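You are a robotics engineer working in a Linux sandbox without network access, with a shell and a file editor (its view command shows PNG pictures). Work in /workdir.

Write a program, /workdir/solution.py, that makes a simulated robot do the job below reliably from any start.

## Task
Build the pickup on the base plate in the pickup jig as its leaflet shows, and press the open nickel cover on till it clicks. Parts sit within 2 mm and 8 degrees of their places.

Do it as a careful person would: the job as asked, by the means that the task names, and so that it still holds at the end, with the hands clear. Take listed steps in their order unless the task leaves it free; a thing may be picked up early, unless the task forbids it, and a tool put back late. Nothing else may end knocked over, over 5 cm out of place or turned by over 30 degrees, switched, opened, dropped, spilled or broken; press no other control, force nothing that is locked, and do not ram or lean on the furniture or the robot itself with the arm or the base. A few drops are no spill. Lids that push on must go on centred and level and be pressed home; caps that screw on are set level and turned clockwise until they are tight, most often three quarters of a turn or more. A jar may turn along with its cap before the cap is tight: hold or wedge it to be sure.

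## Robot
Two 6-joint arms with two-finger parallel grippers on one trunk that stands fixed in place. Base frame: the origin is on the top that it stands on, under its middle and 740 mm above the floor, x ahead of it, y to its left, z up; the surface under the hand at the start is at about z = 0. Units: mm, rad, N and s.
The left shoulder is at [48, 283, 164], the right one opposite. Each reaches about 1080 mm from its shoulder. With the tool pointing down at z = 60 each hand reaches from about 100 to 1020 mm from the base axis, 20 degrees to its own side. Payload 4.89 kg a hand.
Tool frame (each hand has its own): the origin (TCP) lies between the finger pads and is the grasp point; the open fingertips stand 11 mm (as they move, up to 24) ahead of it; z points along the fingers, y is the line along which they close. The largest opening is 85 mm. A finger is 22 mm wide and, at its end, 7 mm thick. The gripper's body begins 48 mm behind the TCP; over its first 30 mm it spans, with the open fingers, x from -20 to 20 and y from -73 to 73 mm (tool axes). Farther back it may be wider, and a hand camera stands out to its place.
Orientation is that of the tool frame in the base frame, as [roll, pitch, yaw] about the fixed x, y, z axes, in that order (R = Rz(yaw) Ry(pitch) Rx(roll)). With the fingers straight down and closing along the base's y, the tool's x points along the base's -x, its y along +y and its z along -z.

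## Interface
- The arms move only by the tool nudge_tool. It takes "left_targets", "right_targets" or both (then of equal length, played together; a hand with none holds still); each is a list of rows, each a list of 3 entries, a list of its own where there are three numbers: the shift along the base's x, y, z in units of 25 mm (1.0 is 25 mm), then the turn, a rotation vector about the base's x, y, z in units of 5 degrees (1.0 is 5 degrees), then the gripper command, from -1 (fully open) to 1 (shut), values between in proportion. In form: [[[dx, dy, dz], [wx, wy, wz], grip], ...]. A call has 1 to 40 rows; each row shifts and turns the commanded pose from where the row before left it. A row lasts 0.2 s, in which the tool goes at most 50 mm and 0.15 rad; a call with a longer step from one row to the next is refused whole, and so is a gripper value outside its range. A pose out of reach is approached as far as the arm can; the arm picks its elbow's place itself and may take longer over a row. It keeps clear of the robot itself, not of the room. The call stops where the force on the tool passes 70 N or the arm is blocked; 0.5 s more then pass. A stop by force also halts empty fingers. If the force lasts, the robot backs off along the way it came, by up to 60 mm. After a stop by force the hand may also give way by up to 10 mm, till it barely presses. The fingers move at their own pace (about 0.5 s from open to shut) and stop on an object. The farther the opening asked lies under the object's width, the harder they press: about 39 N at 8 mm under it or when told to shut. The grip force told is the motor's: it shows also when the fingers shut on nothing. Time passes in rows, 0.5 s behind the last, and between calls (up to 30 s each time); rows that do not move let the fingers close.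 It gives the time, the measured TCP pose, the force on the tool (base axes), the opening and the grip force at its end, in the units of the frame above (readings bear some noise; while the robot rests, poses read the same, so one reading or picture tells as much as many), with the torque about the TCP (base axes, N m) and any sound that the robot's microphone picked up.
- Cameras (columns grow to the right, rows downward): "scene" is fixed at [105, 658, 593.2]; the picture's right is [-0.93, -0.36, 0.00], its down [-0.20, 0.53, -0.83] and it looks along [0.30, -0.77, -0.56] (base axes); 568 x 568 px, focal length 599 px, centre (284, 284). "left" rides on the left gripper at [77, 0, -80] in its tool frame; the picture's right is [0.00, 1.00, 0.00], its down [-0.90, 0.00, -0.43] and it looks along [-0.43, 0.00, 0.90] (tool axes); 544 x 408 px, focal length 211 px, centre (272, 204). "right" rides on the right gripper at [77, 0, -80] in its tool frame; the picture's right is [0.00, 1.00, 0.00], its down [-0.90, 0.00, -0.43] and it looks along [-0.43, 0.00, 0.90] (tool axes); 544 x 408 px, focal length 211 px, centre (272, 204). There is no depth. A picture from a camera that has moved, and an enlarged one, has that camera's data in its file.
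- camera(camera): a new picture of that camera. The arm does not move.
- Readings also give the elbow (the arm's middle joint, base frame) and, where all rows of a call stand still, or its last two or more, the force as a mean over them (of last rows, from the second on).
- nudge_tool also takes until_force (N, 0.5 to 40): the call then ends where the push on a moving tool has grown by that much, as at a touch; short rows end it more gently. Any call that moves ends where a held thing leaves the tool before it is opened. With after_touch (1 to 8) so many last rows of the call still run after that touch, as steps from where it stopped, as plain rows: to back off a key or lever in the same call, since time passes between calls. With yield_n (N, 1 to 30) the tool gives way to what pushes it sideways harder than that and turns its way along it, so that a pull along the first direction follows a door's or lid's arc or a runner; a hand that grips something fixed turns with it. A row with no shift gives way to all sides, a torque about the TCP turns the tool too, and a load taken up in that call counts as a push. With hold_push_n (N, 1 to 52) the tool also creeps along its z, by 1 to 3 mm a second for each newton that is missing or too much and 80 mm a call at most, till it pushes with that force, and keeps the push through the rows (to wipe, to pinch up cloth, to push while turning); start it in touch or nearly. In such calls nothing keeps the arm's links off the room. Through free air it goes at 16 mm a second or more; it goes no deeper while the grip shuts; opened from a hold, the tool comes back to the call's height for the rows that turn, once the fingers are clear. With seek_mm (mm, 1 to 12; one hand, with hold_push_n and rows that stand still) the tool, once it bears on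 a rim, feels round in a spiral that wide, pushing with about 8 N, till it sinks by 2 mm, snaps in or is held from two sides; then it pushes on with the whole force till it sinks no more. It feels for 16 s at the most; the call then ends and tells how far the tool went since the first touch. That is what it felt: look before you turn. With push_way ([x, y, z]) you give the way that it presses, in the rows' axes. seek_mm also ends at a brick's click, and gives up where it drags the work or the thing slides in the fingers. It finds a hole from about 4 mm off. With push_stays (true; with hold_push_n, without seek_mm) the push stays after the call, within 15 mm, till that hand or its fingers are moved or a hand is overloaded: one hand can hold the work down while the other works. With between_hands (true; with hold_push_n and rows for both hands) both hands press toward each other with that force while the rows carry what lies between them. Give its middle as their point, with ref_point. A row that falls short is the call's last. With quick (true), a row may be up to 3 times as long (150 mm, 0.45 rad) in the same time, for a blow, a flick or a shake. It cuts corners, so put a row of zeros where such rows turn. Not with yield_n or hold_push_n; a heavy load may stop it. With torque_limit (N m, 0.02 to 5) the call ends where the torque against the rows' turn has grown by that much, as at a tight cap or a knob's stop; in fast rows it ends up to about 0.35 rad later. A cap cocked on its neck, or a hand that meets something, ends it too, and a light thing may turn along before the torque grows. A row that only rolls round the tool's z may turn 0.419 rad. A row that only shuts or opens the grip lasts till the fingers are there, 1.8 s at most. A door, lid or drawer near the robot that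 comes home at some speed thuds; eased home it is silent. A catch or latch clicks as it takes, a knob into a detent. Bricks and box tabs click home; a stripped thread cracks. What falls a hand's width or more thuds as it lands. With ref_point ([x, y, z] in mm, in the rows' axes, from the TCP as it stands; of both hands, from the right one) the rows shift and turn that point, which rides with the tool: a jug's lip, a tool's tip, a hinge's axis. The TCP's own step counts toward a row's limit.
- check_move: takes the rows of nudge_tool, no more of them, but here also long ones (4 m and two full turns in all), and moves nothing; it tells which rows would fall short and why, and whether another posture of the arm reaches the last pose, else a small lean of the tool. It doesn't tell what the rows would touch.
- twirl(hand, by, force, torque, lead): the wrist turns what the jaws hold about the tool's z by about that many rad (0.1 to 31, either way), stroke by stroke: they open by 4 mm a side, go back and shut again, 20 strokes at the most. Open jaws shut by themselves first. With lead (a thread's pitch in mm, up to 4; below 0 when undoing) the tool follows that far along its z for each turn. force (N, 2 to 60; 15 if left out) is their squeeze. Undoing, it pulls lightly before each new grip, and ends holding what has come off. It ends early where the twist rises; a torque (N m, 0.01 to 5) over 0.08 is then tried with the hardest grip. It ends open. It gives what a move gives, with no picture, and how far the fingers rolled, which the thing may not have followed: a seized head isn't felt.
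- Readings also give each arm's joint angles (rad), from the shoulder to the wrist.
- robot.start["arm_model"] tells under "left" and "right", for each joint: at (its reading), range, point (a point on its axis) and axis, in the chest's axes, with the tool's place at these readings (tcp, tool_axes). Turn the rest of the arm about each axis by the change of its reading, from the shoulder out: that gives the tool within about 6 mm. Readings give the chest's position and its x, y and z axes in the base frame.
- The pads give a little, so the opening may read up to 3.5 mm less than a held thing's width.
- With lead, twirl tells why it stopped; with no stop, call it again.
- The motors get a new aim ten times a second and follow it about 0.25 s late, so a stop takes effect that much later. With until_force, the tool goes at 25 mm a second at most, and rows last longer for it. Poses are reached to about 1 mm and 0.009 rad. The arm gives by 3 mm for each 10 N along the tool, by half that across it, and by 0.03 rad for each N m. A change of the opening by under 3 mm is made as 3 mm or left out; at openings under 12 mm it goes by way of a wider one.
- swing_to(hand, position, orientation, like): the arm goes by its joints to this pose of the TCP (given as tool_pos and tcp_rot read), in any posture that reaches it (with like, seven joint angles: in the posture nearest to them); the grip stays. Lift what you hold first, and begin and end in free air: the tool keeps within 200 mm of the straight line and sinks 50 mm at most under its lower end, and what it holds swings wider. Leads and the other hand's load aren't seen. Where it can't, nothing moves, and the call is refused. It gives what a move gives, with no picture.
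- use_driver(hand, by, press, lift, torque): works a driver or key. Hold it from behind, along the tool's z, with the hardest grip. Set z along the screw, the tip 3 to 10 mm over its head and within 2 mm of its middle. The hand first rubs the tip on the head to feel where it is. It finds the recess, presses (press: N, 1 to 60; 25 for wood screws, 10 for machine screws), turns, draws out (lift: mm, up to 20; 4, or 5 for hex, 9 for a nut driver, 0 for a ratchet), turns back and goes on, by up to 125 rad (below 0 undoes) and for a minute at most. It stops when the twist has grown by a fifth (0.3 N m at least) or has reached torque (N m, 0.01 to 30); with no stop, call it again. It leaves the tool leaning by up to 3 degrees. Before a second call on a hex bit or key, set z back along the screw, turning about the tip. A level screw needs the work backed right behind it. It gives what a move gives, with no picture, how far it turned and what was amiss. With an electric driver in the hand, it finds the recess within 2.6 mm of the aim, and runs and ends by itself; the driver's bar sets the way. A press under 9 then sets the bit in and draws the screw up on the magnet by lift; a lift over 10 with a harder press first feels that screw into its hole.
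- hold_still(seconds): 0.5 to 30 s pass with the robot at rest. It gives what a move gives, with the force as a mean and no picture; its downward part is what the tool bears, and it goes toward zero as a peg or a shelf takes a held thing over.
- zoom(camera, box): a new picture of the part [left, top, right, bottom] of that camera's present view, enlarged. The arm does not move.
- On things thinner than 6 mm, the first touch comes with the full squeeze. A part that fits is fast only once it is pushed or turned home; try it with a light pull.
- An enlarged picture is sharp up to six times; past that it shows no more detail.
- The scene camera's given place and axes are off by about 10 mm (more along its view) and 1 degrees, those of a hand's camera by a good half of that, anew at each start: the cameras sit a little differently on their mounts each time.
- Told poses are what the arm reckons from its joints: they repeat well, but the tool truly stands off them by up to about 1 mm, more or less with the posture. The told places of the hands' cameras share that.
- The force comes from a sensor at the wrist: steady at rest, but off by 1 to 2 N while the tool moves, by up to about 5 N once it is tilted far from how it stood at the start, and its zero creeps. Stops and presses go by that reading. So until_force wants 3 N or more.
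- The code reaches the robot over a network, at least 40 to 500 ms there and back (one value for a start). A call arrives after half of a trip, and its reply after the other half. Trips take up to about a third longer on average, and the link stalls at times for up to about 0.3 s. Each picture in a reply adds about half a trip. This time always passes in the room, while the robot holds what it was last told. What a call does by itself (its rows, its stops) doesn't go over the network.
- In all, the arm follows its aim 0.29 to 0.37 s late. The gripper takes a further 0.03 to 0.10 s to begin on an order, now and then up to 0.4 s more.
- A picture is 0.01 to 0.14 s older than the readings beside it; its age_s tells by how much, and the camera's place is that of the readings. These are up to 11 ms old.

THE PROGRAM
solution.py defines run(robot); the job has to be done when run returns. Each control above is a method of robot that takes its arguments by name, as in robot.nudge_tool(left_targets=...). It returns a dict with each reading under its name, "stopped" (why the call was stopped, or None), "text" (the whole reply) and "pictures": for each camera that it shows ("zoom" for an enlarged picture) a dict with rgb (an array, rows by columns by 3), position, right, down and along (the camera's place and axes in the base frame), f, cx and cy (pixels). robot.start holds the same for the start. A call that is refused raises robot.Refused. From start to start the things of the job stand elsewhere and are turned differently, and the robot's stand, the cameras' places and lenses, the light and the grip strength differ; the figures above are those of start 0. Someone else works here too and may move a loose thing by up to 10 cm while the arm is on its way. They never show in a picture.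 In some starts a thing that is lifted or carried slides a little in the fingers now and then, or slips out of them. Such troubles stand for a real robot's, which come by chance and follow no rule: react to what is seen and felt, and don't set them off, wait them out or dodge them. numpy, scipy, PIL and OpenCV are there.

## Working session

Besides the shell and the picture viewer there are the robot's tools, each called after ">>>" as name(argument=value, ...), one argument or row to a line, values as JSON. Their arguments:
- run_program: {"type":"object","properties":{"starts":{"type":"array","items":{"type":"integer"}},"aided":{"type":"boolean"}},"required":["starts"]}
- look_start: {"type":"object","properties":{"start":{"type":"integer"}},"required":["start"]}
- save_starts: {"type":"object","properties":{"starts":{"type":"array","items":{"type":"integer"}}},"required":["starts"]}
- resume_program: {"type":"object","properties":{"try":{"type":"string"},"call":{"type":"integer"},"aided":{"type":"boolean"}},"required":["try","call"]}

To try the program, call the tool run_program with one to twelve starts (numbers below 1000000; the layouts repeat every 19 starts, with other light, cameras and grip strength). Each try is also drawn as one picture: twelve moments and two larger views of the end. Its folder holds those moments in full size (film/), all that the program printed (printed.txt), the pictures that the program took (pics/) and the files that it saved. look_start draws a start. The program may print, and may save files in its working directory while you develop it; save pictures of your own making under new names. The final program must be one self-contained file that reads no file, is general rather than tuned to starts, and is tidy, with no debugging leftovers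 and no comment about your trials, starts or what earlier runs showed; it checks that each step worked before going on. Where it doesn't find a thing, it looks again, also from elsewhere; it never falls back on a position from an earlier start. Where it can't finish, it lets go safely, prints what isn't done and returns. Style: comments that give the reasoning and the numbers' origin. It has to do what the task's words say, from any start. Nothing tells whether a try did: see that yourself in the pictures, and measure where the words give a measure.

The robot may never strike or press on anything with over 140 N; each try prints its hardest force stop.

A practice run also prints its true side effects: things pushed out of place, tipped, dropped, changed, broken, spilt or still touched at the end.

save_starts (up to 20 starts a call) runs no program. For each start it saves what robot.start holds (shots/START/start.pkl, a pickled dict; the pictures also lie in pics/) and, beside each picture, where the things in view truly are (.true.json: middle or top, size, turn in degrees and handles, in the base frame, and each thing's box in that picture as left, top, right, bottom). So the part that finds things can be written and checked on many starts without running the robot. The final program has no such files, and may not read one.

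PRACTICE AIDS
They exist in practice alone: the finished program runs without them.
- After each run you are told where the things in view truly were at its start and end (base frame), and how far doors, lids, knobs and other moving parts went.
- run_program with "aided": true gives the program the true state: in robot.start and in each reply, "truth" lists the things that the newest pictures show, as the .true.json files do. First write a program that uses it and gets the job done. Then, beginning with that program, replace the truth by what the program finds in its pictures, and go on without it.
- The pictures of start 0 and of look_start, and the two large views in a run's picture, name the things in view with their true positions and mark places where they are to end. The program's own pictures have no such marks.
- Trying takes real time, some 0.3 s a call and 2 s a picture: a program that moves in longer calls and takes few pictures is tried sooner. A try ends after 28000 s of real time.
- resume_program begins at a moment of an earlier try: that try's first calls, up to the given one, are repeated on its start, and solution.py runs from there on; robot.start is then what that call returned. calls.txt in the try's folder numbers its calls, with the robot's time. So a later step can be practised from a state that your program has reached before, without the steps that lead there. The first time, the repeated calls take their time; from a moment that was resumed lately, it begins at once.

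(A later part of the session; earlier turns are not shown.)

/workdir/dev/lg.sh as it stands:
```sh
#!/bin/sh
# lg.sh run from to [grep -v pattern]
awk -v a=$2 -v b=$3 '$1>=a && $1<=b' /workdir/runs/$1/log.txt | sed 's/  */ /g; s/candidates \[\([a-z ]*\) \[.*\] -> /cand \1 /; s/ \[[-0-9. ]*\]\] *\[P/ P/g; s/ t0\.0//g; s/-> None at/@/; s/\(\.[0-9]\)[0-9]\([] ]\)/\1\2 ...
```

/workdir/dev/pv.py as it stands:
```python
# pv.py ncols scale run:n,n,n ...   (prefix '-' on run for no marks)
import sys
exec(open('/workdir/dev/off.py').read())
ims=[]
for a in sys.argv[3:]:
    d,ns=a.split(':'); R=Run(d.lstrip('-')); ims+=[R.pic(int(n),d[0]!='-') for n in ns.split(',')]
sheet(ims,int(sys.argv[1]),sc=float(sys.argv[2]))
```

>>> run_program(
  starts=[124,125,126,127,128,129,130,131,132,133,134,135],
)

```text
start 124: the program ran to its end; ended at 686 s after 516 calls; force stops 0; side effects: none; picture: runs/040_start124/film.png
truly, at the start (base frame, mm): bar magnet middle [307.0, 144.0, 16.0], turned -84.0 degrees; maple spacer middle [278.0, 150.0, 16.0], turned -90.0 degrees; maple spacer middle [362.0, 150.0, 16.0], turned -90.0 degrees; cream slug coil middle [251.0, 2.0, 6.0], turned 109.0 degrees; black screw coil middle [460.0, 198.0, 6.0], turned 129.0 degrees; pole slug middle [430.0, -20.0, 7.0], turned -137.0 degrees; pole slug middle [489.0, -116.0, 7.0], turned 123.0 degrees; pole slug middle [431.0, 96.0, 7.0], turned 16.0 degrees; pickup leaflet middle [613.0, -21.0, 133.0], turned -90.0 degrees; brass tuner washer middle [400.0, 340.0, 15.0], turned -90.0 degrees; brass tuner washer middle [400.0, 380.0, 15.0], turned -90.0 degrees; brass tuner washer middle [400.0, 420.0, 15.0], turned -90.0 degrees; pickup base plate middle [341.0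, -13.0, 24.0], turned -90.0 degrees; white bone nut middle [465.0, 475.0, 5.0], turned -90.0 degrees; brass tuner washer middle [400.0, 460.0, 15.0], turned -90.0 degrees; ukulele tuner middle [319.0, 318.0, 21.0], turned -90.0 degrees
truly, at the end (base frame, mm): bar magnet middle [336.0, 1.0, 28.0], turned -90.0 degrees; maple spacer middle [348.0, 1.0, 28.0], turned -90.0 degrees; maple spacer middle [323.0, 2.0, 28.0], turned -93.0 degrees; cream slug coil middle [326.0, 1.0, 35.0], turned 90.0 degrees; black screw coil middle [344.0, 1.0, 35.0], turned 90.0 degrees; pole slug middle [326.0, 16.0, 38.0], turned -151.0 degrees; pole slug middle [326.0, 26.0, 38.0], turned 106.0 degrees; pole slug middle [326.0, -14.0, 38.0], turned -139.0 degrees; pole slug middle [326.0, -4.0, 38.0], turned 132.0 degrees; pole slug middle [326.0, -24.0, 38.0], turned 104.0 degrees; pole slug middle [326.0, 6.0, 38.0], turned 14.0 degrees; open nickel cover middle [336.0, 1.0, 35.0], turned -91.0 degrees; pickup base plate middle [341.0, -12.0, 24.0], turned -90.0 degrees; pickup leaflet middle [613.0, -21.0, 133.0], turned -90.0 degrees; ukulele tuner middle [319.0, 318.0, 21.0], turned -90.0 degrees; tuner nut middle [250.0, 318.0, 3.0], turned -90.0 degrees
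 calls 516 t 685.9 retries 0

start 125: the program ran to its end; ended at 852 s after 554 calls; force stops 0; side effects: none; picture: runs/040_start125/film.png
truly, at the start (base frame, mm): bar magnet middle [313.0, 156.0, 16.0], turned -87.0 degrees; maple spacer middle [278.0, 150.0, 16.0], turned -90.0 degrees; maple spacer middle [362.0, 150.0, 16.0], turned -90.0 degrees; cream slug coil middle [503.0, 1.0, 6.0], turned 92.0 degrees; black screw coil middle [214.0, -184.0, 6.0], turned -157.0 degrees; pole slug middle [454.0, -200.0, 7.0], turned 57.0 degrees; pole slug middle [445.0, -75.0, 7.0], turned -87.0 degrees; pole slug middle [405.0, -69.0, 7.0], turned -49.0 degrees; open nickel cover middle [234.0, 20.0, 9.0], turned 80.0 degrees; pickup leaflet middle [629.0, 0.0, 133.0], turned -90.0 degrees; brass tuner washer middle [400.0, 340.0, 15.0], turned -90.0 degrees; resonator leaflet middle [629.0, -600.0, 133.0], turned -90.0 degrees; brass tuner washer middle [400.0, 380.0, 15.0], turned -90.0 degrees; brass tuner washer middle [400.0, 420.0, 15.0], turned -90.0 degrees; white bone nut middle [465.0, 475.0, 5.0], turned -90.0 degrees; cracked bridge middle [355.0, -350.0, 8.0], turned -90.0 degrees
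truly, at the end (base frame, mm): bar magnet middle [336.0, -1.0, 28.0], turned -90.0 degrees; maple spacer middle [323.0, -1.0, 28.0], turned 90.0 degrees; maple spacer middle [348.0, 0.0, 28.0], turned -90.0 degrees; cream slug coil middle [327.0, -1.0, 35.0], turned 90.0 degrees; black screw coil middle [345.0, -1.0, 35.0], turned -90.0 degrees; pole slug middle [326.0, -6.0, 38.0], turned 57.0 degrees; pole slug middle [327.0, -26.0, 38.0], turned 81.0 degrees; pole slug middle [327.0, 4.0, 38.0], turned -75.0 degrees; pole slug middle [327.0, 24.0, 38.0], turned -19.0 degrees; pole slug middle [327.0, 14.0, 38.0], turned 128.0 degrees; pole slug middle [327.0, -16.0, 38.0], turned -35.0 degrees; open nickel cover middle [335.0, 0.0, 35.0], turned 90.0 degrees; pickup base plate middle [341.0, -13.0, 24.0], turned -90.0 degrees; pickup leaflet middle [629.0, 0.0, 133.0], turned -90.0 degrees; ukulele tuner middle [319.0, 318.0, 21.0], turned -90.0 degrees; tuner nut middle [250.0, 318.0, 3.0], turned -90.0 degrees
 calls 554 t 852.0 retries 0

start 126: the program ran to its end; ended at 818 s after 615 calls; force stops 0; side effects: hb slug is still touched; hb cover is still touched; picture: runs/040_start126/film.png
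truly, at the start (base frame, mm): bar magnet middle [312.0, 141.0, 16.0], turned -90.0 degrees; maple spacer middle [278.0, 150.0, 16.0], turned -90.0 degrees; maple spacer middle [341.0, 150.0, 16.0], turned -88.0 degrees; cream slug coil middle [230.0, 173.0, 6.0], turned 78.0 degrees; black screw coil middle [184.0, 65.0, 6.0], turned 148.0 degrees; pole slug middle [414.0, 32.0, 7.0], turned 62.0 degrees; pole slug middle [505.0, -160.0, 7.0], turned -142.0 degrees; open nickel cover middle [447.0, 182.0, 9.0], turned 115.0 degrees; pickup leaflet middle [629.0, 0.0, 133.0], turned -90.0 degrees; brass tuner washer middle [400.0, 340.0, 15.0], turned -90.0 degrees; brass tuner washer middle [400.0, 380.0, 15.0], turned -90.0 degrees; brass tuner washer middle [400.0, 420.0, 15.0], turned -90.0 degrees; ukulele tuner middle [319.0, 318.0, 21.0], turned -90.0 degrees; white bone nut middle [465.0, 475.0, 5.0], turned -90.0 degrees; brass tuner washer middle [400.0, 460.0, 15.0], turned -90.0 degrees; ukulele tuner middle [319.0, 368.0, 21.0], turned -90.0 degrees
truly, at the end (base frame, mm): bar magnet middle [337.0, -1.0, 28.0], turned -89.0 degrees; maple spacer middle [322.0, 0.0, 28.0], turned 90.0 degrees; maple spacer middle [348.0, -1.0, 28.0], turned -90.0 degrees; cream slug coil middle [326.0, 5.0, 199.0], turned 91.0 degrees; black screw coil middle [344.0, -1.0, 35.0], turned 90.0 degrees; open nickel cover middle [336.0, 6.0, 202.0], turned 91.0 degrees; pickup base plate middle [341.0, -14.0, 24.0], turned -90.0 degrees; pickup leaflet middle [629.0, 0.0, 133.0], turned -90.0 degrees; ukulele tuner middle [319.0, 318.0, 21.0], turned -90.0 degrees; tuner nut middle [250.0, 318.0, 3.0], turned -90.0 degrees; brass tuner washer middle [400.0, 340.0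, 15.0], turned -90.0 degrees; cracked bridge middle [355.0, -350.0, 8.0], turned -90.0 degrees; ukulele tuner middle [319.0, 368.0, 21.0], turned -90.0 degrees; tuner nut middle [250.0, 368.0, 3.0], turned -90.0 degrees
Stopped: the cover is on but did not click. Not done: the cover's click.
 calls 615 t 817.7 retries 2

start 127: the program ran to its end; ended at 947 s after 556 calls; force stops 0; side effects: none; picture: runs/040_start127/film.png
truly, at the start (base frame, mm): bar magnet middle [310.0, 42.0, 16.0], turned -94.0 degrees; maple spacer middle [278.0, 50.0, 16.0], turned -90.0 degrees; maple spacer middle [362.0, 50.0, 16.0], turned -90.0 degrees; cream slug coil middle [440.0, -26.0, 6.0], turned -123.0 degrees; black screw coil middle [199.0, -197.0, 6.0], turned 85.0 degrees; pole slug middle [423.0, -199.0, 7.0], turned -180.0 degrees; pole slug middle [429.0, 97.0, 7.0], turned -114.0 degrees; pole slug middle [401.0, -106.0, 7.0], turned 96.0 degrees; pole slug middle [238.0, -179.0, 7.0], turned 41.0 degrees; pole slug middle [394.0, -30.0, 7.0], turned 11.0 degrees; open nickel cover middle [436.0, -266.0, 9.0], turned 98.0 degrees; pickup leaflet middle [629.0, -100.0, 133.0], turned -90.0 degrees; pickup base plate middle [341.0, -113.0, 24.0], turned -90.0 degrees; brass tuner washer middle [400.0, 240.0, 15.0], turned -90.0 degrees; brass tuner washer middle [400.0, 280.0, 15.0], turned -90.0 degrees; tuner leaflet middle [629.0, 510.0, 133.0], turned -90.0 degrees
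truly, at the end (base frame, mm): bar magnet middle [336.0, -102.0, 28.0], turned 91.0 degrees; maple spacer middle [323.0, -101.0, 28.0], turned 90.0 degrees; maple spacer middle [349.0, -101.0, 28.0], turned 90.0 degrees; cream slug coil middle [326.0, -101.0, 35.0], turned -90.0 degrees; black screw coil middle [345.0, -101.0, 35.0], turned 90.0 degrees; pole slug middle [326.0, -125.0, 38.0], turned -171.0 degrees; pole slug middle [326.0, -85.0, 38.0], turned -113.0 degrees; pole slug middle [327.0, -116.0, 38.0], turned 97.0 degrees; pole slug middle [326.0, -75.0, 38.0], turned 42.0 degrees; pole slug middle [326.0, -105.0, 38.0], turned -51.0 degrees; pole slug middle [326.0, -96.0, 38.0], turned 13.0 degrees; open nickel cover middle [335.0, -101.0, 35.0], turned 90.0 degrees; pickup base plate middle [341.0, -114.0, 24.0], turned -90.0 degrees; pickup leaflet middle [629.0, -100.0, 133.0], turned -90.0 degrees; ukulele tuner middle [319.0, 218.0, 21.0], turned -90.0 degrees; tuner nut middle [250.0, 218.0, 3.0], turned -90.0 degrees
 calls 556 t 946.7 retries 2

start 128: the program ran to its end; ended at 886 s after 658 calls; force stops 0; side effects: none; picture: runs/040_start128/film.png
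truly, at the start (base frame, mm): bar magnet middle [313.0, 152.0, 16.0], turned -79.0 degrees; maple spacer middle [278.0, 150.0, 16.0], turned -90.0 degrees; maple spacer middle [362.0, 150.0, 16.0], turned -90.0 degrees; cream slug coil middle [251.0, -110.0, 6.0], turned 62.0 degrees; black screw coil middle [185.0, 97.0, 6.0], turned -173.0 degrees; pole slug middle [435.0, 58.0, 7.0], turned 112.0 degrees; open nickel cover middle [473.0, -242.0, 9.0], turned -76.0 degrees; pickup leaflet middle [613.0, 88.0, 133.0], turned -85.0 degrees; cracked bridge middle [355.0, -350.0, 8.0], turned -90.0 degrees; brass thumb screw middle [320.0, -447.0, 62.0], turned -90.0 degrees; resonator leaflet middle [629.0, -600.0, 133.0], turned -90.0 degrees; cover plate middle [320.0, -520.0, 66.0], turned -90.0 degrees; pickup base plate middle [341.0, -13.0, 24.0], turned -90.0 degrees; brass tuner washer middle [400.0, 340.0, 15.0], turned -90.0 degrees; resonator ukulele middle [320.0, -677.0, 39.0], turned -90.0 degrees
truly, at the end (base frame, mm): bar magnet middle [336.0, -1.0, 28.0], turned 90.0 degrees; maple spacer middle [322.0, -1.0, 28.0], turned 92.0 degrees; maple spacer middle [349.0, -2.0, 28.0], turned -90.0 degrees; cream slug coil middle [326.0, 0.0, 35.0], turned 90.0 degrees; black screw coil middle [345.0, -1.0, 35.0], turned -90.0 degrees; pole slug middle [326.0, -25.0, 38.0], turned 132.0 degrees; pole slug middle [327.0, 15.0, 38.0], turned -103.0 degrees; pole slug middle [326.0, -15.0, 38.0], turned 78.0 degrees; pole slug middle [326.0, 5.0, 38.0], turned 109.0 degrees; pole slug middle [327.0, -5.0, 38.0], turned -144.0 degrees; pole slug middle [326.0, 25.0, 38.0], turned 19.0 degrees; open nickel cover middle [336.0, 0.0, 35.0], turned -90.0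 degrees; pickup base plate middle [341.0, -13.0, 24.0], turned -90.0 degrees; pickup leaflet middle [613.0, 88.0, 133.0], turned -85.0 degrees; ukulele tuner middle [319.0, 318.0, 21.0], turned -90.0 degrees; tuner nut middle [250.0, 318.0, 3.0], turned -90.0 degrees
 calls 658 t 885.6 retries 2

start 129: the program ran to its end; ended at 620 s after 485 calls; force stops 0; side effects: none; picture: runs/040_start129/film.png
truly, at the start (base frame, mm): bar magnet middle [322.0, 155.0, 16.0], turned -90.0 degrees; maple spacer middle [278.0, 150.0, 16.0], turned -90.0 degrees; maple spacer middle [362.0, 150.0, 16.0], turned -90.0 degrees; cream slug coil middle [405.0, 27.0, 6.0], turned -83.0 degrees; black screw coil middle [328.0, -263.0, 6.0], turned 146.0 degrees; open nickel cover middle [449.0, -63.0, 9.0], turned 41.0 degrees; pickup leaflet middle [624.0, -86.0, 133.0], turned -91.0 degrees; brass tuner washer middle [400.0, 340.0, 15.0], turned -90.0 degrees; brass tuner washer middle [400.0, 380.0, 15.0], turned -90.0 degrees; tuner leaflet middle [629.0, 610.0, 133.0], turned -90.0 degrees; white bone nut middle [465.0, 475.0, 5.0], turned -90.0 degrees; pickup base plate middle [341.0, -13.0, 24.0], turned -90.0 degrees; brass tuner washer middle [400.0, 420.0, 15.0], turned -90.0 degrees; brass tuner washer middle [400.0, 460.0, 15.0], turned -90.0 degrees; cracked bridge middle [355.0, -350.0, 8.0], turned -90.0 degrees; brass thumb screw middle [320.0, -447.0, 62.0], turned -90.0 degrees
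truly, at the end (base frame, mm): bar magnet middle [335.0, 0.0, 28.0], turned -91.0 degrees; maple spacer middle [348.0, -1.0, 28.0], turned -90.0 degrees; maple spacer middle [323.0, -1.0, 28.0], turned -90.0 degrees; cream slug coil middle [326.0, -1.0, 35.0], turned -90.0 degrees; black screw coil middle [344.0, -1.0, 35.0], turned 90.0 degrees; pole slug middle [325.0, 4.0, 38.0], turned 92.0 degrees; pole slug middle [326.0, -16.0, 38.0], turned -74.0 degrees; pole slug middle [325.0, 14.0, 38.0], turned -98.0 degrees; pole slug middle [325.0, -26.0, 38.0], turned 27.0 degrees; pole slug middle [325.0, -6.0, 38.0], turned -168.0 degrees; pole slug middle [325.0, 24.0, 38.0], turned -11.0 degrees; open nickel cover middle [335.0, -1.0, 35.0], turned 90.0 degrees; pickup base plate middle [341.0, -14.0, 24.0], turned -90.0 degrees; pickup leaflet middle [624.0, -86.0, 133.0], turned -91.0 degrees; ukulele tuner middle [319.0, 318.0, 21.0], turned -90.0 degrees; tuner nut middle [250.0, 318.0, 3.0], turned -90.0 degrees
 calls 485 t 619.7 retries 0

start 130: the program ran to its end; ended at 952 s after 714 calls; force stops 0; side effects: none; picture: runs/040_start130/film.png
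truly, at the start (base frame, mm): bar magnet middle [322.0, 155.0, 16.0], turned -86.0 degrees; maple spacer middle [278.0, 150.0, 16.0], turned -90.0 degrees; maple spacer middle [362.0, 150.0, 16.0], turned -90.0 degrees; cream slug coil middle [233.0, 83.0, 6.0], turned 91.0 degrees; black screw coil middle [216.0, -101.0, 6.0], turned 44.0 degrees; pole slug middle [461.0, 109.0, 7.0], turned -17.0 degrees; open nickel cover middle [438.0, 58.0, 9.0], turned 171.0 degrees; pickup leaflet middle [629.0, 0.0, 133.0], turned -90.0 degrees; tuner leaflet middle [629.0, 610.0, 133.0], turned -90.0 degrees; white bone nut middle [465.0, 475.0, 5.0], turned -90.0 degrees; pickup base plate middle [341.0, -13.0, 24.0], turned -90.0 degrees
truly, at the end (base frame, mm): bar magnet middle [336.0, -2.0, 28.0], turned -90.0 degrees; maple spacer middle [325.0, 0.0, 28.0], turned 88.0 degrees; maple spacer middle [350.0, -1.0, 28.0], turned -90.0 degrees; cream slug coil middle [327.0, -1.0, 35.0], turned 90.0 degrees; black screw coil middle [345.0, -1.0, 35.0], turned 90.0 degrees; pole slug middle [327.0, 3.0, 38.0], turned -17.0 degrees; pole slug middle [327.0, -17.0, 38.0], turned 179.0 degrees; pole slug middle [327.0, 13.0, 38.0], turned 8.0 degrees; pole slug middle [327.0, -7.0, 38.0], turned -90.0 degrees; pole slug middle [327.0, 23.0, 38.0], turned -2.0 degrees; pole slug middle [327.0, -27.0, 38.0], turned -135.0 degrees; open nickel cover middle [335.0, -1.0, 35.0], turned 90.0 degrees; pickup base plate middle [341.0, -14.0, 24.0], turned -90.0 degrees; pickup leaflet middle [629.0, 0.0, 133.0], turned -90.0 degrees; ukulele tuner middle [319.0, 318.0, 21.0], turned -90.0 degrees; tuner nut middle [250.0, 318.0, 3.0], turned -90.0 degrees
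 calls 714 t 951.8 retries 3

start 131: the program ran to its end; ended at 651 s after 472 calls; force stops 0; side effects: none; picture: runs/040_start131/film.png
truly, at the start (base frame, mm): bar magnet middle [260.0, 104.0, 16.0], turned -90.0 degrees; maple spacer middle [229.0, 100.0, 16.0], turned -89.0 degrees; maple spacer middle [312.0, 100.0, 16.0], turned -90.0 degrees; cream slug coil middle [382.0, 25.0, 6.0], turned 91.0 degrees; black screw coil middle [397.0, -122.0, 6.0], turned -66.0 degrees; pole slug middle [264.0, 46.0, 7.0], turned -127.0 degrees; pole slug middle [221.0, -14.0, 7.0], turned -160.0 degrees; pole slug middle [410.0, -57.0, 7.0], turned -130.0 degrees; pole slug middle [419.0, -35.0, 7.0], turned 166.0 degrees; pole slug middle [327.0, -141.0, 7.0], turned -28.0 degrees; pickup leaflet middle [568.0, -47.0, 133.0], turned -88.0 degrees; brass tuner washer middle [350.0, 290.0, 15.0], turned -90.0 degrees; brass tuner washer middle [350.0, 330.0, 15.0], turned -90.0 degrees; brass tuner washer middle [350.0, 370.0, 15.0], turned -90.0 degrees; white bone nut middle [415.0, 425.0, 5.0], turned -90.0 degrees; brass tuner washer middle [350.0, 410.0, 15.0], turned -90.0 degrees
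truly, at the end (base frame, mm): bar magnet middle [285.0, -52.0, 28.0], turned -90.0 degrees; maple spacer middle [274.0, -51.0, 28.0], turned 89.0 degrees; maple spacer middle [298.0, -50.0, 28.0], turned 92.0 degrees; cream slug coil middle [276.0, -51.0, 35.0], turned 90.0 degrees; black screw coil middle [294.0, -52.0, 35.0], turned -89.0 degrees; pole slug middle [276.0, -77.0, 38.0], turned -159.0 degrees; pole slug middle [276.0, -47.0, 38.0], turned -140.0 degrees; pole slug middle [276.0, -26.0, 38.0], turned -163.0 degrees; pole slug middle [275.0, -66.0, 38.0], turned -115.0 degrees; pole slug middle [276.0, -56.0, 38.0], turned 165.0 degrees; pole slug middle [276.0, -36.0, 38.0], turned -14.0 degrees; open nickel cover middle [285.0, -51.0, 35.0], turned 90.0 degrees; pickup base plate middle [291.0, -64.0, 24.0], turned -90.0 degrees; pickup leaflet middle [568.0, -47.0, 133.0], turned -88.0 degrees; ukulele tuner middle [269.0, 268.0, 21.0], turned -90.0 degrees; tuner nut middle [200.0, 268.0, 3.0], turned -90.0 degrees
 calls 472 t 650.5 retries 0

start 132: the program ran to its end; ended at 840 s after 509 calls; force stops 0; side effects: none; picture: runs/040_start132/film.png
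truly, at the start (base frame, mm): bar magnet middle [327.0, 48.0, 16.0], turned -79.0 degrees; maple spacer middle [279.0, 52.0, 16.0], turned -89.0 degrees; maple spacer middle [362.0, 50.0, 16.0], turned -90.0 degrees; cream slug coil middle [478.0, -15.0, 6.0], turned -151.0 degrees; black screw coil middle [241.0, -98.0, 6.0], turned 21.0 degrees; pole slug middle [406.0, -78.0, 7.0], turned 116.0 degrees; pole slug middle [419.0, -102.0, 7.0], turned 160.0 degrees; pole slug middle [400.0, -22.0, 7.0], turned -73.0 degrees; pole slug middle [193.0, -262.0, 7.0], turned 8.0 degrees; pole slug middle [231.0, -29.0, 7.0], turned 105.0 degrees; pole slug middle [400.0, -211.0, 7.0], turned -148.0 degrees; open nickel cover middle [488.0, -145.0, 9.0], turned -78.0 degrees; pickup leaflet middle [629.0, -100.0, 133.0], turned -90.0 degrees; brass tuner washer middle [400.0, 240.0, 15.0], turned -90.0 degrees; brass tuner washer middle [400.0, 280.0, 15.0], turned -90.0 degrees; brass tuner washer middle [400.0, 320.0, 15.0], turned -90.0 degrees
truly, at the end (base frame, mm): bar magnet middle [335.0, -100.0, 28.0], turned -90.0 degrees; maple spacer middle [347.0, -99.0, 28.0], turned -91.0 degrees; maple spacer middle [322.0, -99.0, 28.0], turned -89.0 degrees; cream slug coil middle [326.0, -100.0, 35.0], turned -90.0 degrees; black screw coil middle [344.0, -99.0, 35.0], turned -90.0 degrees; pole slug middle [325.0, -124.0, 38.0], turned 112.0 degrees; pole slug middle [326.0, -115.0, 38.0], turned 162.0 degrees; pole slug middle [325.0, -85.0, 38.0], turned -56.0 degrees; pole slug middle [325.0, -104.0, 38.0], turned 9.0 degrees; pole slug middle [325.0, -74.0, 38.0], turned 105.0 degrees; pole slug middle [325.0, -95.0, 38.0], turned -147.0 degrees; open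 nickel cover middle [335.0, -99.0, 35.0], turned -90.0 degrees; pickup base plate middle [341.0, -112.0, 24.0], turned -90.0 degrees; pickup leaflet middle [629.0, -100.0, 133.0], turned -90.0 degrees; ukulele tuner middle [319.0, 218.0, 21.0], turned -90.0 degrees; brass tuner washer middle [400.0, 240.0, 15.0], turned -90.0 degrees
 calls 509 t 840.1 retries 2

start 133: the program ran to its end; ended at 705 s after 517 calls; force stops 0; side effects: none; picture: runs/040_start133/film.png
truly, at the start (base frame, mm): bar magnet middle [306.0, 158.0, 16.0], turned -92.0 degrees; maple spacer middle [278.0, 150.0, 16.0], turned -90.0 degrees; maple spacer middle [362.0, 150.0, 16.0], turned -90.0 degrees; cream slug coil middle [454.0, -200.0, 6.0], turned -1.0 degrees; black screw coil middle [205.0, -15.0, 6.0], turned -102.0 degrees; pole slug middle [250.0, 25.0, 7.0], turned -124.0 degrees; pole slug middle [307.0, 235.0, 7.0], turned 97.0 degrees; pole slug middle [268.0, -35.0, 7.0], turned 145.0 degrees; pole slug middle [168.0, -99.0, 7.0], turned 49.0 degrees; pole slug middle [506.0, -127.0, 7.0], turned -170.0 degrees; pole slug middle [439.0, -125.0, 7.0], turned 94.0 degrees; open nickel cover middle [457.0, -32.0, 9.0], turned 16.0 degrees; pickup leaflet middle [629.0, 0.0, 133.0], turned -90.0 degrees; cracked bridge middle [355.0, -350.0, 8.0], turned -90.0 degrees; brass tuner washer middle [400.0, 380.0, 15.0], turned -90.0 degrees; white bone nut middle [465.0, 475.0, 5.0], turned -90.0 degrees
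truly, at the end (base frame, mm): bar magnet middle [336.0, 0.0, 28.0], turned 90.0 degrees; maple spacer middle [323.0, 0.0, 28.0], turned 90.0 degrees; maple spacer middle [348.0, 0.0, 28.0], turned -89.0 degrees; cream slug coil middle [327.0, 0.0, 35.0], turned -89.0 degrees; black screw coil middle [345.0, 0.0, 35.0], turned -90.0 degrees; pole slug middle [327.0, -25.0, 38.0], turned -68.0 degrees; pole slug middle [326.0, 15.0, 38.0], turned 103.0 degrees; pole slug middle [327.0, 5.0, 38.0], turned 144.0 degrees; pole slug middle [326.0, 26.0, 38.0], turned 46.0 degrees; pole slug middle [326.0, -5.0, 38.0], turned -157.0 degrees; pole slug middle [327.0, -15.0, 38.0], turned 95.0 degrees; open nickel cover middle [335.0, 0.0, 35.0], turned 91.0 degrees; pickup base plate middle [341.0, -13.0, 24.0], turned -90.0 degrees; pickup leaflet middle [629.0, 0.0, 133.0], turned -90.0 degrees; ukulele tuner middle [319.0, 318.0, 21.0], turned -90.0 degrees; tuner nut middle [250.0, 318.0, 3.0], turned -90.0 degrees
 calls 517 t 705.0 retries 0

start 134: the program ran to its end; ended at 983 s after 617 calls; force stops 0; side effects: none; picture: runs/040_start134/film.png
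truly, at the start (base frame, mm): bar magnet middle [329.0, 648.0, 16.0], turned -97.0 degrees; maple spacer middle [278.0, 650.0, 16.0], turned -90.0 degrees; maple spacer middle [362.0, 650.0, 16.0], turned -90.0 degrees; cream slug coil middle [296.0, 742.0, 6.0], turned -109.0 degrees; black screw coil middle [236.0, 492.0, 6.0], turned 24.0 degrees; pole slug middle [233.0, 301.0, 7.0], turned 82.0 degrees; open nickel cover middle [401.0, 746.0, 9.0], turned -169.0 degrees; brass thumb screw middle [320.0, 53.0, 62.0], turned -90.0 degrees; cover plate middle [320.0, -20.0, 66.0], turned -90.0 degrees; new bridge middle [320.0, -20.0, 58.0], turned -90.0 degrees; brass thumb screw middle [320.0, -93.0, 62.0], turned -90.0 degrees; tuner nut middle [250.0, 918.0, 3.0], turned -90.0 degrees; tuner nut middle [250.0, 868.0, 3.0], turned -90.0 degrees; tuner nut middle [250.0, 968.0, 3.0], turned -90.0 degrees; ukulele tuner middle [319.0, 918.0, 21.0], turned -90.0 degrees; resonator ukulele middle [320.0, -177.0, 39.0], turned -90.0 degrees
truly, at the end (base frame, mm): bar magnet middle [336.0, 500.0, 28.0], turned -90.0 degrees; maple spacer middle [348.0, 500.0, 28.0], turned -90.0 degrees; maple spacer middle [323.0, 499.0, 28.0], turned -90.0 degrees; cream slug coil middle [326.0, 499.0, 35.0], turned -90.0 degrees; black screw coil middle [345.0, 500.0, 35.0], turned 90.0 degrees; pole slug middle [326.0, 505.0, 38.0], turned -156.0 degrees; pole slug middle [326.0, 525.0, 38.0], turned 98.0 degrees; pole slug middle [326.0, 485.0, 38.0], turned 149.0 degrees; pole slug middle [326.0, 495.0, 38.0], turned 176.0 degrees; pole slug middle [326.0, 515.0, 38.0], turned -41.0 degrees; pole slug middle [325.0, 474.0, 38.0], turned 165.0 degrees; open nickel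 cover middle [336.0, 499.0, 35.0], turned -90.0 degrees; pickup base plate middle [341.0, 486.0, 24.0], turned -90.0 degrees; pickup leaflet middle [621.0, 516.0, 133.0], turned -89.0 degrees; ukulele tuner middle [319.0, 818.0, 21.0], turned -90.0 degrees; tuner nut middle [250.0, 818.0, 3.0], turned -90.0 degrees
 calls 617 t 982.9 retries 0

start 135: the program ran to its end; ended at 749 s after 569 calls; force stops 0; side effects: none; picture: runs/040_start135/film.png
truly, at the start (base frame, mm): bar magnet middle [327.0, 156.0, 16.0], turned -91.0 degrees; maple spacer middle [282.0, 151.0, 16.0], turned -91.0 degrees; maple spacer middle [362.0, 150.0, 16.0], turned -90.0 degrees; cream slug coil middle [200.0, -128.0, 6.0], turned 24.0 degrees; black screw coil middle [178.0, -225.0, 6.0], turned -91.0 degrees; open nickel cover middle [460.0, -135.0, 9.0], turned 89.0 degrees; pickup leaflet middle [614.0, 61.0, 133.0], turned -86.0 degrees; pickup base plate middle [341.0, -13.0, 24.0], turned -90.0 degrees; cracked bridge middle [355.0, -350.0, 8.0], turned -90.0 degrees; brass tuner washer middle [400.0, 340.0, 15.0], turned -90.0 degrees; brass tuner washer middle [400.0, 380.0, 15.0], turned -90.0 degrees; brass thumb screw middle [320.0, -447.0, 62.0], turned -90.0 degrees; brass tuner washer middle [400.0, 420.0, 15.0], turned -90.0 degrees; white bone nut middle [465.0, 475.0, 5.0], turned -90.0 degrees; ukulele tuner middle [319.0, 318.0, 21.0], turned -90.0 degrees; brass tuner washer middle [400.0, 460.0, 15.0], turned -90.0 degrees
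truly, at the end (base frame, mm): bar magnet middle [336.0, -1.0, 28.0], turned 90.0 degrees; maple spacer middle [348.0, -2.0, 28.0], turned -90.0 degrees; maple spacer middle [323.0, 0.0, 28.0], turned -90.0 degrees; cream slug coil middle [326.0, -1.0, 35.0], turned 91.0 degrees; black screw coil middle [345.0, -2.0, 35.0], turned -90.0 degrees; pole slug middle [326.0, 13.0, 38.0], turned 26.0 degrees; pole slug middle [326.0, -17.0, 38.0], turned 27.0 degrees; pole slug middle [326.0, 23.0, 38.0], turned -46.0 degrees; pole slug middle [326.0, -6.0, 38.0], turned 157.0 degrees; pole slug middle [326.0, -27.0, 38.0], turned 107.0 degrees; pole slug middle [327.0, 3.0, 38.0], turned 37.0 degrees; open nickel cover middle [335.0, -1.0, 35.0], turned 91.0 degrees; pickup base plate middle [341.0, -14.0, 24.0], turned -90.0 degrees; pickup leaflet middle [614.0, 61.0, 133.0], turned -86.0 degrees; ukulele tuner middle [319.0, 318.0, 21.0], turned -90.0 degrees; tuner nut middle [250.0, 318.0, 3.0], turned -90.0 degrees
 calls 569 t 748.9 retries 0
```

```bash
cd /workdir; python dev/sm.py 040 1500; grep -n "attempt \[cover" runs/040_start126/log.txt; W=170 sh dev/lg.sh 040_start126 540 620
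```

```text
040_start124:  || : 516 END t=685  ;
040_start125:  || spacer(-12.6,0): 110 check_holdF; 110 park; 121 seatedF; || : 554 END t=852  ;
040_start126:  || magnet: 82 X put 'part slipped out of fingers'); 88 seatedF; 105 park; 117 seatedF; || spacer(-12.6,0): 170 check_holdF; 170 park; 181 seatedF; || cover: 614 X click_cover Stuck('cover is on but did not click; || : 615 END t=817 Stopped: the cover is on but did not click. Not done: the cover's click.;
040_start127:  || spacer(-12.6,0): 112 check_holdF; 112 park; 123 seatedF; 136 X grasp 'spacer is no longer there'); 136 X take 'spacer is no longer there'); 142 seatedF; || : 556 END t=946  ;
040_start128:  || magnet: 75 X put 'part slipped out of fingers'); 80 seatedF; 86 turn tipped magnet P(309.5 151.3 26.6 y10.6 t0.7; 127 seatedF; 133 turn tipped magnet P(442.6 6.7 12.8 y87.0 t0.0; 154 seatedF; || slug(-25): 362 X put 'part slipped out of fingers'); 367 seatedF; || : 658 END t=885  ;
040_start129:  || cover: 460 insertF; || : 485 END t=619  ;
040_start130:  || creamcoil(-9,0): 208 X grasp 'cream coil is no longer there'); 208 X take 'cream coil is no longer there'); 214 seatedF; || slug(25): 475 X put 'part slipped out of fingers'); 480 seatedF; 518 turn tumbled slug P(285.4 -8.8 2.4 y-81.5 t0.0; 609 seatedF; 615 turn tumbled slug P(174.7 -73.8 2.4 y13.8 t0.0; 636 seatedF; || : 714 END t=951  ;
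040_start131:  || : 472 END t=650  ;
040_start132:  || blackcoil(9,0): 167 X grasp 'black coil is no longer there'); 167 X take 'black coil is no longer there'); 173 seatedF; || : 509 END t=840  ;
040_start133:  || : 517 END t=705  ;
040_start134:  || blackcoil(9,0): 179 park; 191 seatedF; || slug(15): 438 park; 450 seatedF; || slug(25): 529 park; 541 seatedF; || : 617 END t=982  ;
040_start135:  || spacer(12.6,0): 160 seatedF; 181 park; 193 seatedF; || : 569 END t=748  ;
435: 555 > attempt [cover(0, 0)] t=713
 541 match held slug d[0.0 0.1 0.0] s0.8 fit P(355.7 25.2 76.2 y0.0 t0.4 s0.60)
 543 match held slug d[0.3 -0.1 0.0] s0.8 fit P(355.6 25.1 71.2 y-0.5 t0.4 s0.60)
 544 match cream coil d[-0.3 -0.3 0.0] s0.7 fit P(325.9 0.4 40.7 y-0.2 s0.79)
 549 line_up [slug(0, 25.0)] @ [331.9 26.2 75.9] F [0.3 -0.4 0.4] w 4.8 q 39.8 
 550 lower [[331.8 26.0 70.0] 5 0.6] -> 0.0 at [331.9 26.1 70.1] F [0.1 -0.4 0.8] w 4.8 q 40.5 
 550 insert [slug 62.6] -> True
 551 open_to [12.8] @ [331.9 26.1 70.1] F [0.0 -0.5 0.7] w 12.8 q 0.0 
 555 match cream coil d[0.0 0.0 0.0] s0.7 fit P(326.1 0.6 40.7 y-0.2 s0.75)
 555 match black coil d[0.0 0.3 0.0] s0.9 fit P(344.4 0.2 40.7 y-0.3 s0.95)
 555 match slug top d[-0.1 0.7 0.0] s0.9 fit P(326.1 26.3 43.7 y-0.2 s0.94)
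 555 seated [slug(0, 25.0) V555] -> True
 555 > attempt [cover(0, 0)] t=713
 555 cand cover [[P(447.4 183.1 16.8 y24.0 s0.99) P(401.4 341.1 30.8 y-0.0 s0.67) P(263.4 -323.8 30.8 y-0.0 s0.64) P(391.4 383.1 46.8 y-0.0 s0.61) [319.0 140.9 360.8]]]
 559 confirm [cover P(447.4 183.1 16.8 y24.0 s0.99) [409.2 141.0 360.8]] -> [cover P(447.6 182.9 16.8 y24.4 s1.00) V557 True] m0.9 P(447.6 183.1 17.9 y24.3 t0.7 s0.95)
 560 > grasp [G(0,0,0) P(447.6 182.9 16.8 y24.4 s1.00)] t=724
 563 open_to [82.0] @ [447.9 183.0 94.7] F [0.2 0.0 0.6] w 82.4 q 0.1 
 564 match cover d[-0.3 -0.3 0.0] s0.9 fit P(447.3 182.6 16.8 y24.3 s1.00)
 565 lower [[447.3 182.6 40.9]] -> -0.7 at [448.4 182.9 40.2] F [-0.1 0.1 0.8] w 82.4 q 0.1 
 566 match cover d[0.0 0.0 0.0] s0.9 fit P(447.2 182.6 16.8 y24.3 s0.94)
 568 lower [[447.2 182.6 19.9]] -> -0.1 at [447.4 182.5 19.8] F [-0.3 -0.2 0.9] w 82.4 q 0.0 
 569 open_to [63.0] @ [447.4 182.5 19.9] F [0.0 -0.2 0.9] w 72.8 q 35.5 
 570 take -> G(0,0,0)
 570 > put [cover(0, 0)] t=742
 574 match cover d[0.6 0.0 0.0] s0.8 fit P(365.6 -0.1 91.8 y-0.2 t0.7 s0.82)
 575 match cream coil d[-0.3 -0.3 0.0] s0.7 fit P(326.0 0.5 40.7 y-0.2 s0.73)
 575 match black coil d[0.0 -0.3 0.0] s0.9 fit P(344.3 0.1 40.7 y-0.3 s0.98)
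 575 match slug top d[0.1 -0.4 0.0] s0.6 fit P(326.1 -24.8 43.7 y-0.2 s0.78)
 575 seated [slug(0, -25.0) V575 0.3] -> True
 575 match slug top d[0.6 0.0 0.0] s0.7 fit P(326.6 -14.4 43.7 y-0.2 s0.81)
 575 seated [slug(0, -15.0) V575 0.3] -> True
 575 match slug top d[0.1 0.0 0.0] s0.7 fit P(326.1 -4.4 43.7 y-0.2 s0.86)
 575 seated [slug(0, -5.0) V575 0.3] -> True
 575 match slug top d[0.1 0.3 0.0] s0.8 fit P(326.2 5.8 43.7 y-0.2 s0.92)
 575 seated [slug(0, 5.0) V575 0.3] -> True
 575 match slug top d[0.1 0.4 0.0] s0.9 fit P(326.2 15.9 43.7 y-0.2 s0.93)
 575 seated [slug(0, 15.0) V575 0.3] -> True
 575 match slug top d[-0.1 0.7 0.0] s0.9 fit P(326.0 26.2 43.7 y-0.2 s0.91)
 575 seated [slug(0, 25.0) V575 0.3] -> True
 577 match cover d[0.0 0.0 0.0] s0.8 fit P(364.8 0.1 76.6 y-0.1 t0.7 s0.81)
 578 match cream coil d[0.0 0.0 0.0] s0.6 fit P(326.0 0.5 40.7 y-0.2 s0.69)
 578 match black coil d[0.0 0.0 0.0] s0.9 fit P(344.2 0.2 40.7 y-0.3 s0.98)
 581 line_up [cover(0, 0)] @ [334.5 1.1 66.2] F [0.0 -0.3 0.5] w 72.8 q 35.7 
 582 lower [[334.7 1.0 44.8] 6 0.7] -> 2.0 at [334.6 1.1 46.9] F [-0.8 0.3 5.9] w 72.8 q 35.8 
 582 insert [cover 47.3] -> True
 583 open_to [80.8] @ [334.5 1.1 47.0] F [-0.1 -0.3 0.6] w 81.6 q 0.0 
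 588 match cover d[-0.6 0.9 0.0] s0.9 fit P(334.7 1.2 44.2 y0.0 s0.86)
 588 seated [cover(0, 0) V588] -> True
 588 > click_cover [] t=765
 591 match cover d[-0.6 0.9 0.0] s0.9 fit P(334.7 1.2 44.2 y0.0 s0.79)
 592 open_to [61] @ [365.4 0.5 94.9] F [0.0 -0.3 0.2] w 61.6 q 0.1 
 594 lower [[334.7 1.2 43.3] 32 0.7] -> 12.2 at [335.7 -0.1 55.6] F [-2.1 -1.6 30.6] w 64.8 q 16.9 
 595 !! None stopped in row 6 (left hand): the held thing left the tool; the commanded pose is now the measured one
 600 match cover d[-0.6 0.9 0.0] s0.43
 601 open_to [61] @ [365.2 1.0 94.3] F [-0.2 -0.5 0.2] w 62.0 q 5.1 
 603 lower [[335.1 0.4 43.2] 40 0.7] -> 19.5 at [337.6 -1.3 62.8] F [-0.8 -1.7 5.9] w 62.8 q 4.8 STOP
 609 match cover d[0.0 -1.5 0.0] s0.40
 610 open_to [61] @ [364.7 0.2 94.3] F [-0.2 -0.2 -0.1] w 62.4 q 4.7 
 612 lower [[335.1 0.4 43.1] 40 0.7] -> 21.1 at [337.2 -0.2 64.3] F [-0.2 0.1 10.1] w 61.6 q 26.1 STOP
 613 !! None stopped in row 3 (left hand): the held thing left the tool; the commanded pose is now the measured one
 614 X click_cover Stuck('the cover is on but did not click')
 615 END t=817 Stopped: the cover is on but did not click. Not done: the cover's click.
```

View /workdir/runs/040_start126/film.png

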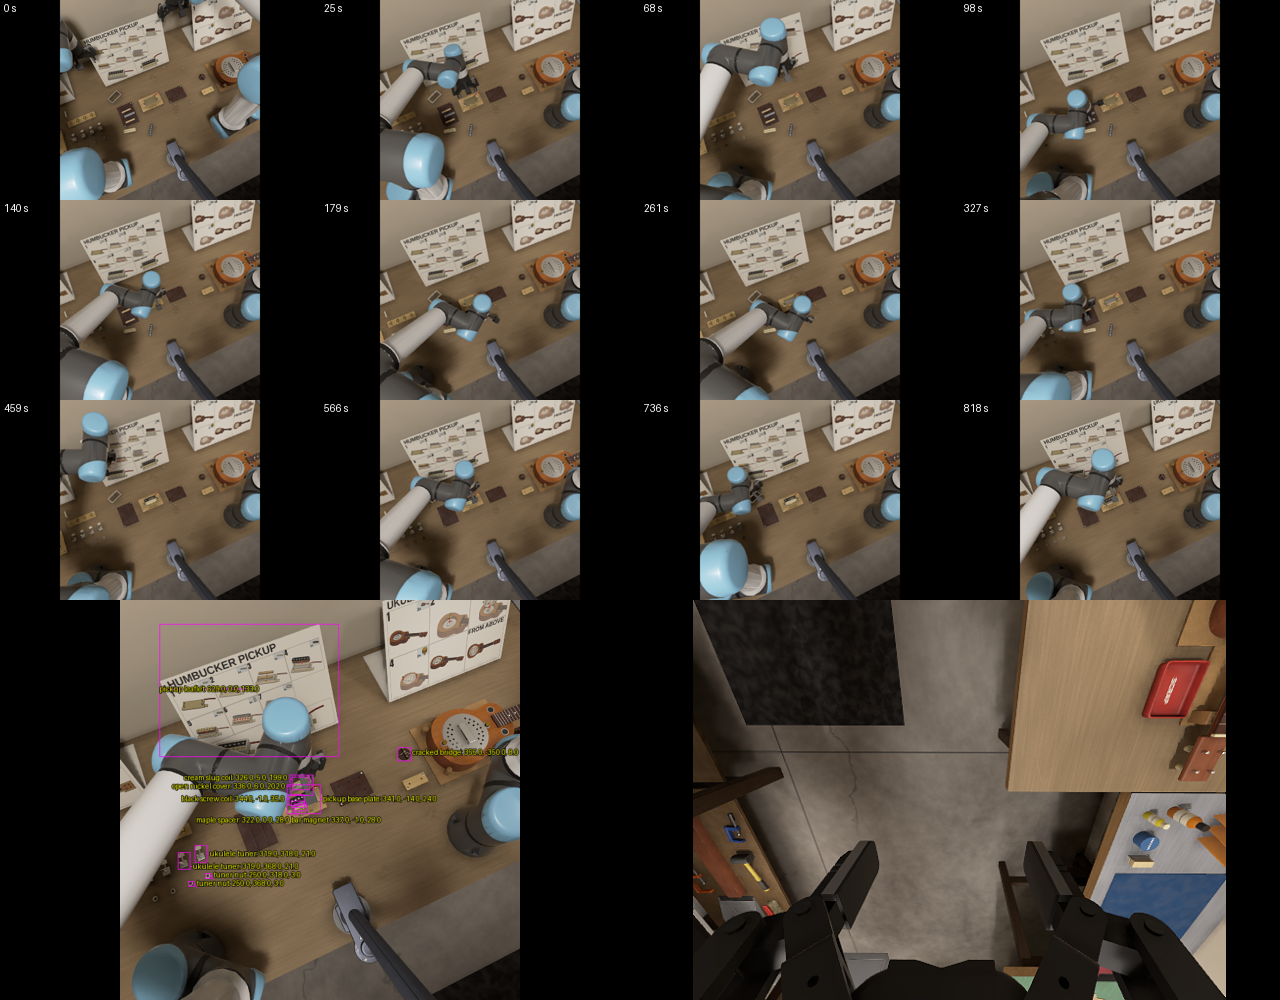

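```bash
cd /workdir; python dev/pv.py 2 1.1 040_start126:588,591,600,609; grep -n "^ *59[3-9]\|^ *60[0-4]" runs/040_start126/calls.txt | cut -c1-260; grep -h -A12 "> click_cover" runs/03[789]*/log.txt runs/040*/log.txt | grep "lower \[" | cut -c1-150
```

```text
593:593 770.1 s nudge_tool
594:594 778.9 s nudge_tool
595:595 780.5 s nudge_tool
596:596 782.2 s nudge_tool
597:597 783.6 s nudge_tool
598:598 783.6 s check_move
599:599 784.8 s nudge_tool
600:600 784.8 s zoom
601:601 785.8 s nudge_tool
602:602 787.8 s nudge_tool
603:603 796.1 s nudge_tool
604:604 797.8 s nudge_tool
 517  lower [[334.89 -0.63 44.24] 32 0.70] -> 16.76 at [334.80 -1.30 61.00] F [0.20 -0.20 0.30] w 68.3 q 0.0 STOP
 508  lower [[285.59 49.90 43.81] 32 0.70] -> 17.69 at [286.20 50.70 61.50] F [0.10 -1.30 5.80] w 61.2 q 1.3 STOP
 501  lower [[335.62 -101.62 43.83] 32 0.70] -> 17.37 at [336.60 -102.10 61.20] F [-1.00 1.10 5.20] w 60.8 q 0.6 STOP
 531  lower [[337.27 -1.10 44.15] 32 0.70] -> 16.85 at [337.40 -2.20 61.00] F [0.80 -0.10 0.30] w 70.8 q 1.8 STOP
 497  lower [[285.93 -51.59 44.04] 32 0.70] -> 17.76 at [286.30 -53.00 61.80] F [0.20 -0.40 6.00] w 61.2 q 1.1 STOP
 638  lower [[336.79 -99.99 44.46] 32 0.70] -> 17.04 at [337.20 -101.00 61.50] F [-0.80 0.00 3.80] w 60.7 q 0.0 STOP
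 499  lower [[286.12 50.89 43.58] 32 0.70] -> 17.62 at [286.10 51.40 61.20] F [-0.60 -0.40 4.40] w 61.3 q 0.8 STOP
 623  lower [[335.80 -1.34 44.42] 32 0.70] -> 16.98 at [335.90 -2.70 61.40] F [0.70 0.20 5.50] w 61.2 q 0.6 STOP
 508  lower [[337.46 -1.23 44.05] 32 0.70] -> 17.25 at [337.30 -2.10 61.30] F [-1.60 1.40 6.00] w 61.4 q 1.3 STOP
 509  lower [[335.40 -0.63 44.75] 32 0.70] -> 17.25 at [335.40 -1.50 62.00] F [-1.60 -0.10 5.10] w 60.9 q 0.7 STOP
 544  lower [[335.60 -100.81 43.89] 32 0.70] -> 17.71 at [335.80 -101.90 61.60] F [0.30 0.20 4.60] w 60.5 q 0.5 STOP
 611  lower [[334.32 -0.25 44.32] 32 0.70] -> 17.28 at [335.20 -1.70 61.60] F [1.80 -2.10 0.80] w 61.6 q 0.1 STOP
 587  lower [[333.93 -1.84 44.24] 32 0.70] -> 16.96 at [334.30 -2.70 61.20] F [1.60 -0.50 -0.40] w 66.8 q 0.1 STOP
 547  lower [[335.48 -0.68 43.94] 32 0.70] -> 17.56 at [335.90 -1.60 61.50] F [-0.60 0.70 4.70] w 60.5 q 1.3 STOP
 511  lower [[286.27 -50.65 43.29] 32 0.70] -> 17.51 at [286.70 -51.10 60.80] F [-0.90 1.80 4.40] w 60.4 q 0.5 STOP
 779  lower [[335.91 -99.81 43.53] 32 0.70] -> 17.37 at [336.30 -101.30 60.90] F [-1.90 0.00 6.50] w 61.1 q 0.0 STOP
 646  lower [[336.22 -1.21 44.24] 32 0.70] -> 17.46 at [335.90 -2.10 61.70] F [0.70 0.00 5.20] w 60.8 q 0.2 STOP
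 855  lower [[333.91 500.53 43.90] 32 0.70] -> 16.20 at [334.80 501.60 60.10] F [-0.40 1.00 -0.20] w 70.8 q 1.3 STOP
 474  lower [[336.11 -0.94 43.62] 32 0.70] -> 18.78 at [336.20 -0.90 62.40] F [0.80 4.80 1.60] w 56.0 q 0.1 STOP
 474  lower [[286.11 51.18 43.14] 32 0.70] -> 19.06 at [286.00 52.70 62.20] F [0.10 2.30 2.40] w 57.4 q 0.1 STOP
 519  lower [[335.89 100.92 44.09] 32 0.70] -> 17.81 at [335.50 101.10 61.90] F [-0.10 0.00 5.10] w 60.9 q 0.3 STOP
 520  lower [[335.33 -100.69 44.23] 32 0.70] -> 17.47 at [336.20 -101.50 61.70] F [-0.70 2.10 4.60] w 61.1 q 0.7 STOP
 516  lower [[336.54 0.31 43.61] 32 0.70] -> 17.99 at [337.00 -0.50 61.60] F [0.30 1.50 4.10] w 61.2 q 0.5 STOP
 473  lower [[286.82 -51.31 44.05] 32 0.70] -> 17.75 at [286.90 -51.70 61.80] F [1.30 1.00 5.50] w 60.8 q 0.8 STOP
1307  lower [[335.99 -100.97 43.33] 32 0.70] -> 17.57 at [335.60 -101.80 60.90] F [-2.00 0.50 4.80] w 61.6 q 0.9 STOP
 684  lower [[286.32 50.66 43.72] 32 0.70] -> 17.98 at [286.00 52.00 61.70] F [-0.80 0.40 4.90] w 60.3 q 0.2 STOP
 504  lower [[335.76 0.73 43.83] 32 0.70] -> 16.07 at [336.30 -1.30 59.90] F [0.00 -2.40 11.00] w 64.4 q 8.7 STOP
 513  lower [[335.51 -0.04 44.03] 40 0.70] -> 17.47 at [335.20 -0.50 61.50] F [1.10 -5.20 -1.50] w 62.0 q 0.1 STOP
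 551  lower [[336.66 -1.00 43.91] 32 0.70] -> 17.69 at [337.30 -2.30 61.60] F [-1.30 -0.10 5.80] w 61.2 q 2.7 STOP
 594  lower [[334.73 1.27 43.32] 32 0.70] -> 12.28 at [335.70 -0.10 55.60] F [-2.10 -1.60 30.60] w 64.8 q 16.9 
 603  lower [[335.16 0.41 43.22] 40 0.70] -> 19.58 at [337.60 -1.30 62.80] F [-0.80 -1.70 5.90] w 62.8 q 4.8 STOP
 553  lower [[335.60 -100.35 44.56] 32 0.70] -> 17.14 at [335.70 -101.20 61.70] F [-0.20 0.70 4.20] w 61.1 q 0.5 STOP
 655  lower [[334.46 -0.81 44.12] 32 0.70] -> 16.88 at [335.00 -2.20 61.00] F [0.40 0.60 7.40] w 61.5 q 1.5 STOP
 482  lower [[334.76 -1.23 44.02] 32 0.70] -> 17.38 at [335.40 -1.90 61.40] F [-0.60 1.20 5.20] w 61.2 q 1.2 STOP
 711  lower [[334.61 -1.46 43.80] 32 0.70] -> 17.90 at [334.70 -2.70 61.70] F [-0.40 2.00 5.00] w 60.5 q 1.5 STOP
 469  lower [[286.65 -51.31 43.65] 32 0.70] -> 18.35 at [287.20 -51.30 62.00] F [1.60 2.00 4.30] w 54.9 q 0.1 STOP
 506  lower [[336.48 -101.45 44.33] 32 0.70] -> 15.87 at [336.80 -103.90 60.20] F [0.50 -0.70 0.60] w 71.5 q 0.9 STOP
 514  lower [[335.70 0.45 44.47] 32 0.70] -> 17.03 at [335.80 0.00 61.50] F [-1.30 2.70 5.30] w 60.8 q 1.4 STOP
 614  lower [[336.57 501.20 44.33] 32 0.70] -> 16.67 at [336.80 501.20 61.00] F [0.30 -0.30 1.40] w 67.0 q 0.0 STOP
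 566  lower [[336.06 -0.87 44.35] 32 0.70] -> 17.85 at [336.50 -1.20 62.20] F [-2.40 0.80 5.30] w 60.3 q 1.1 STOP
```

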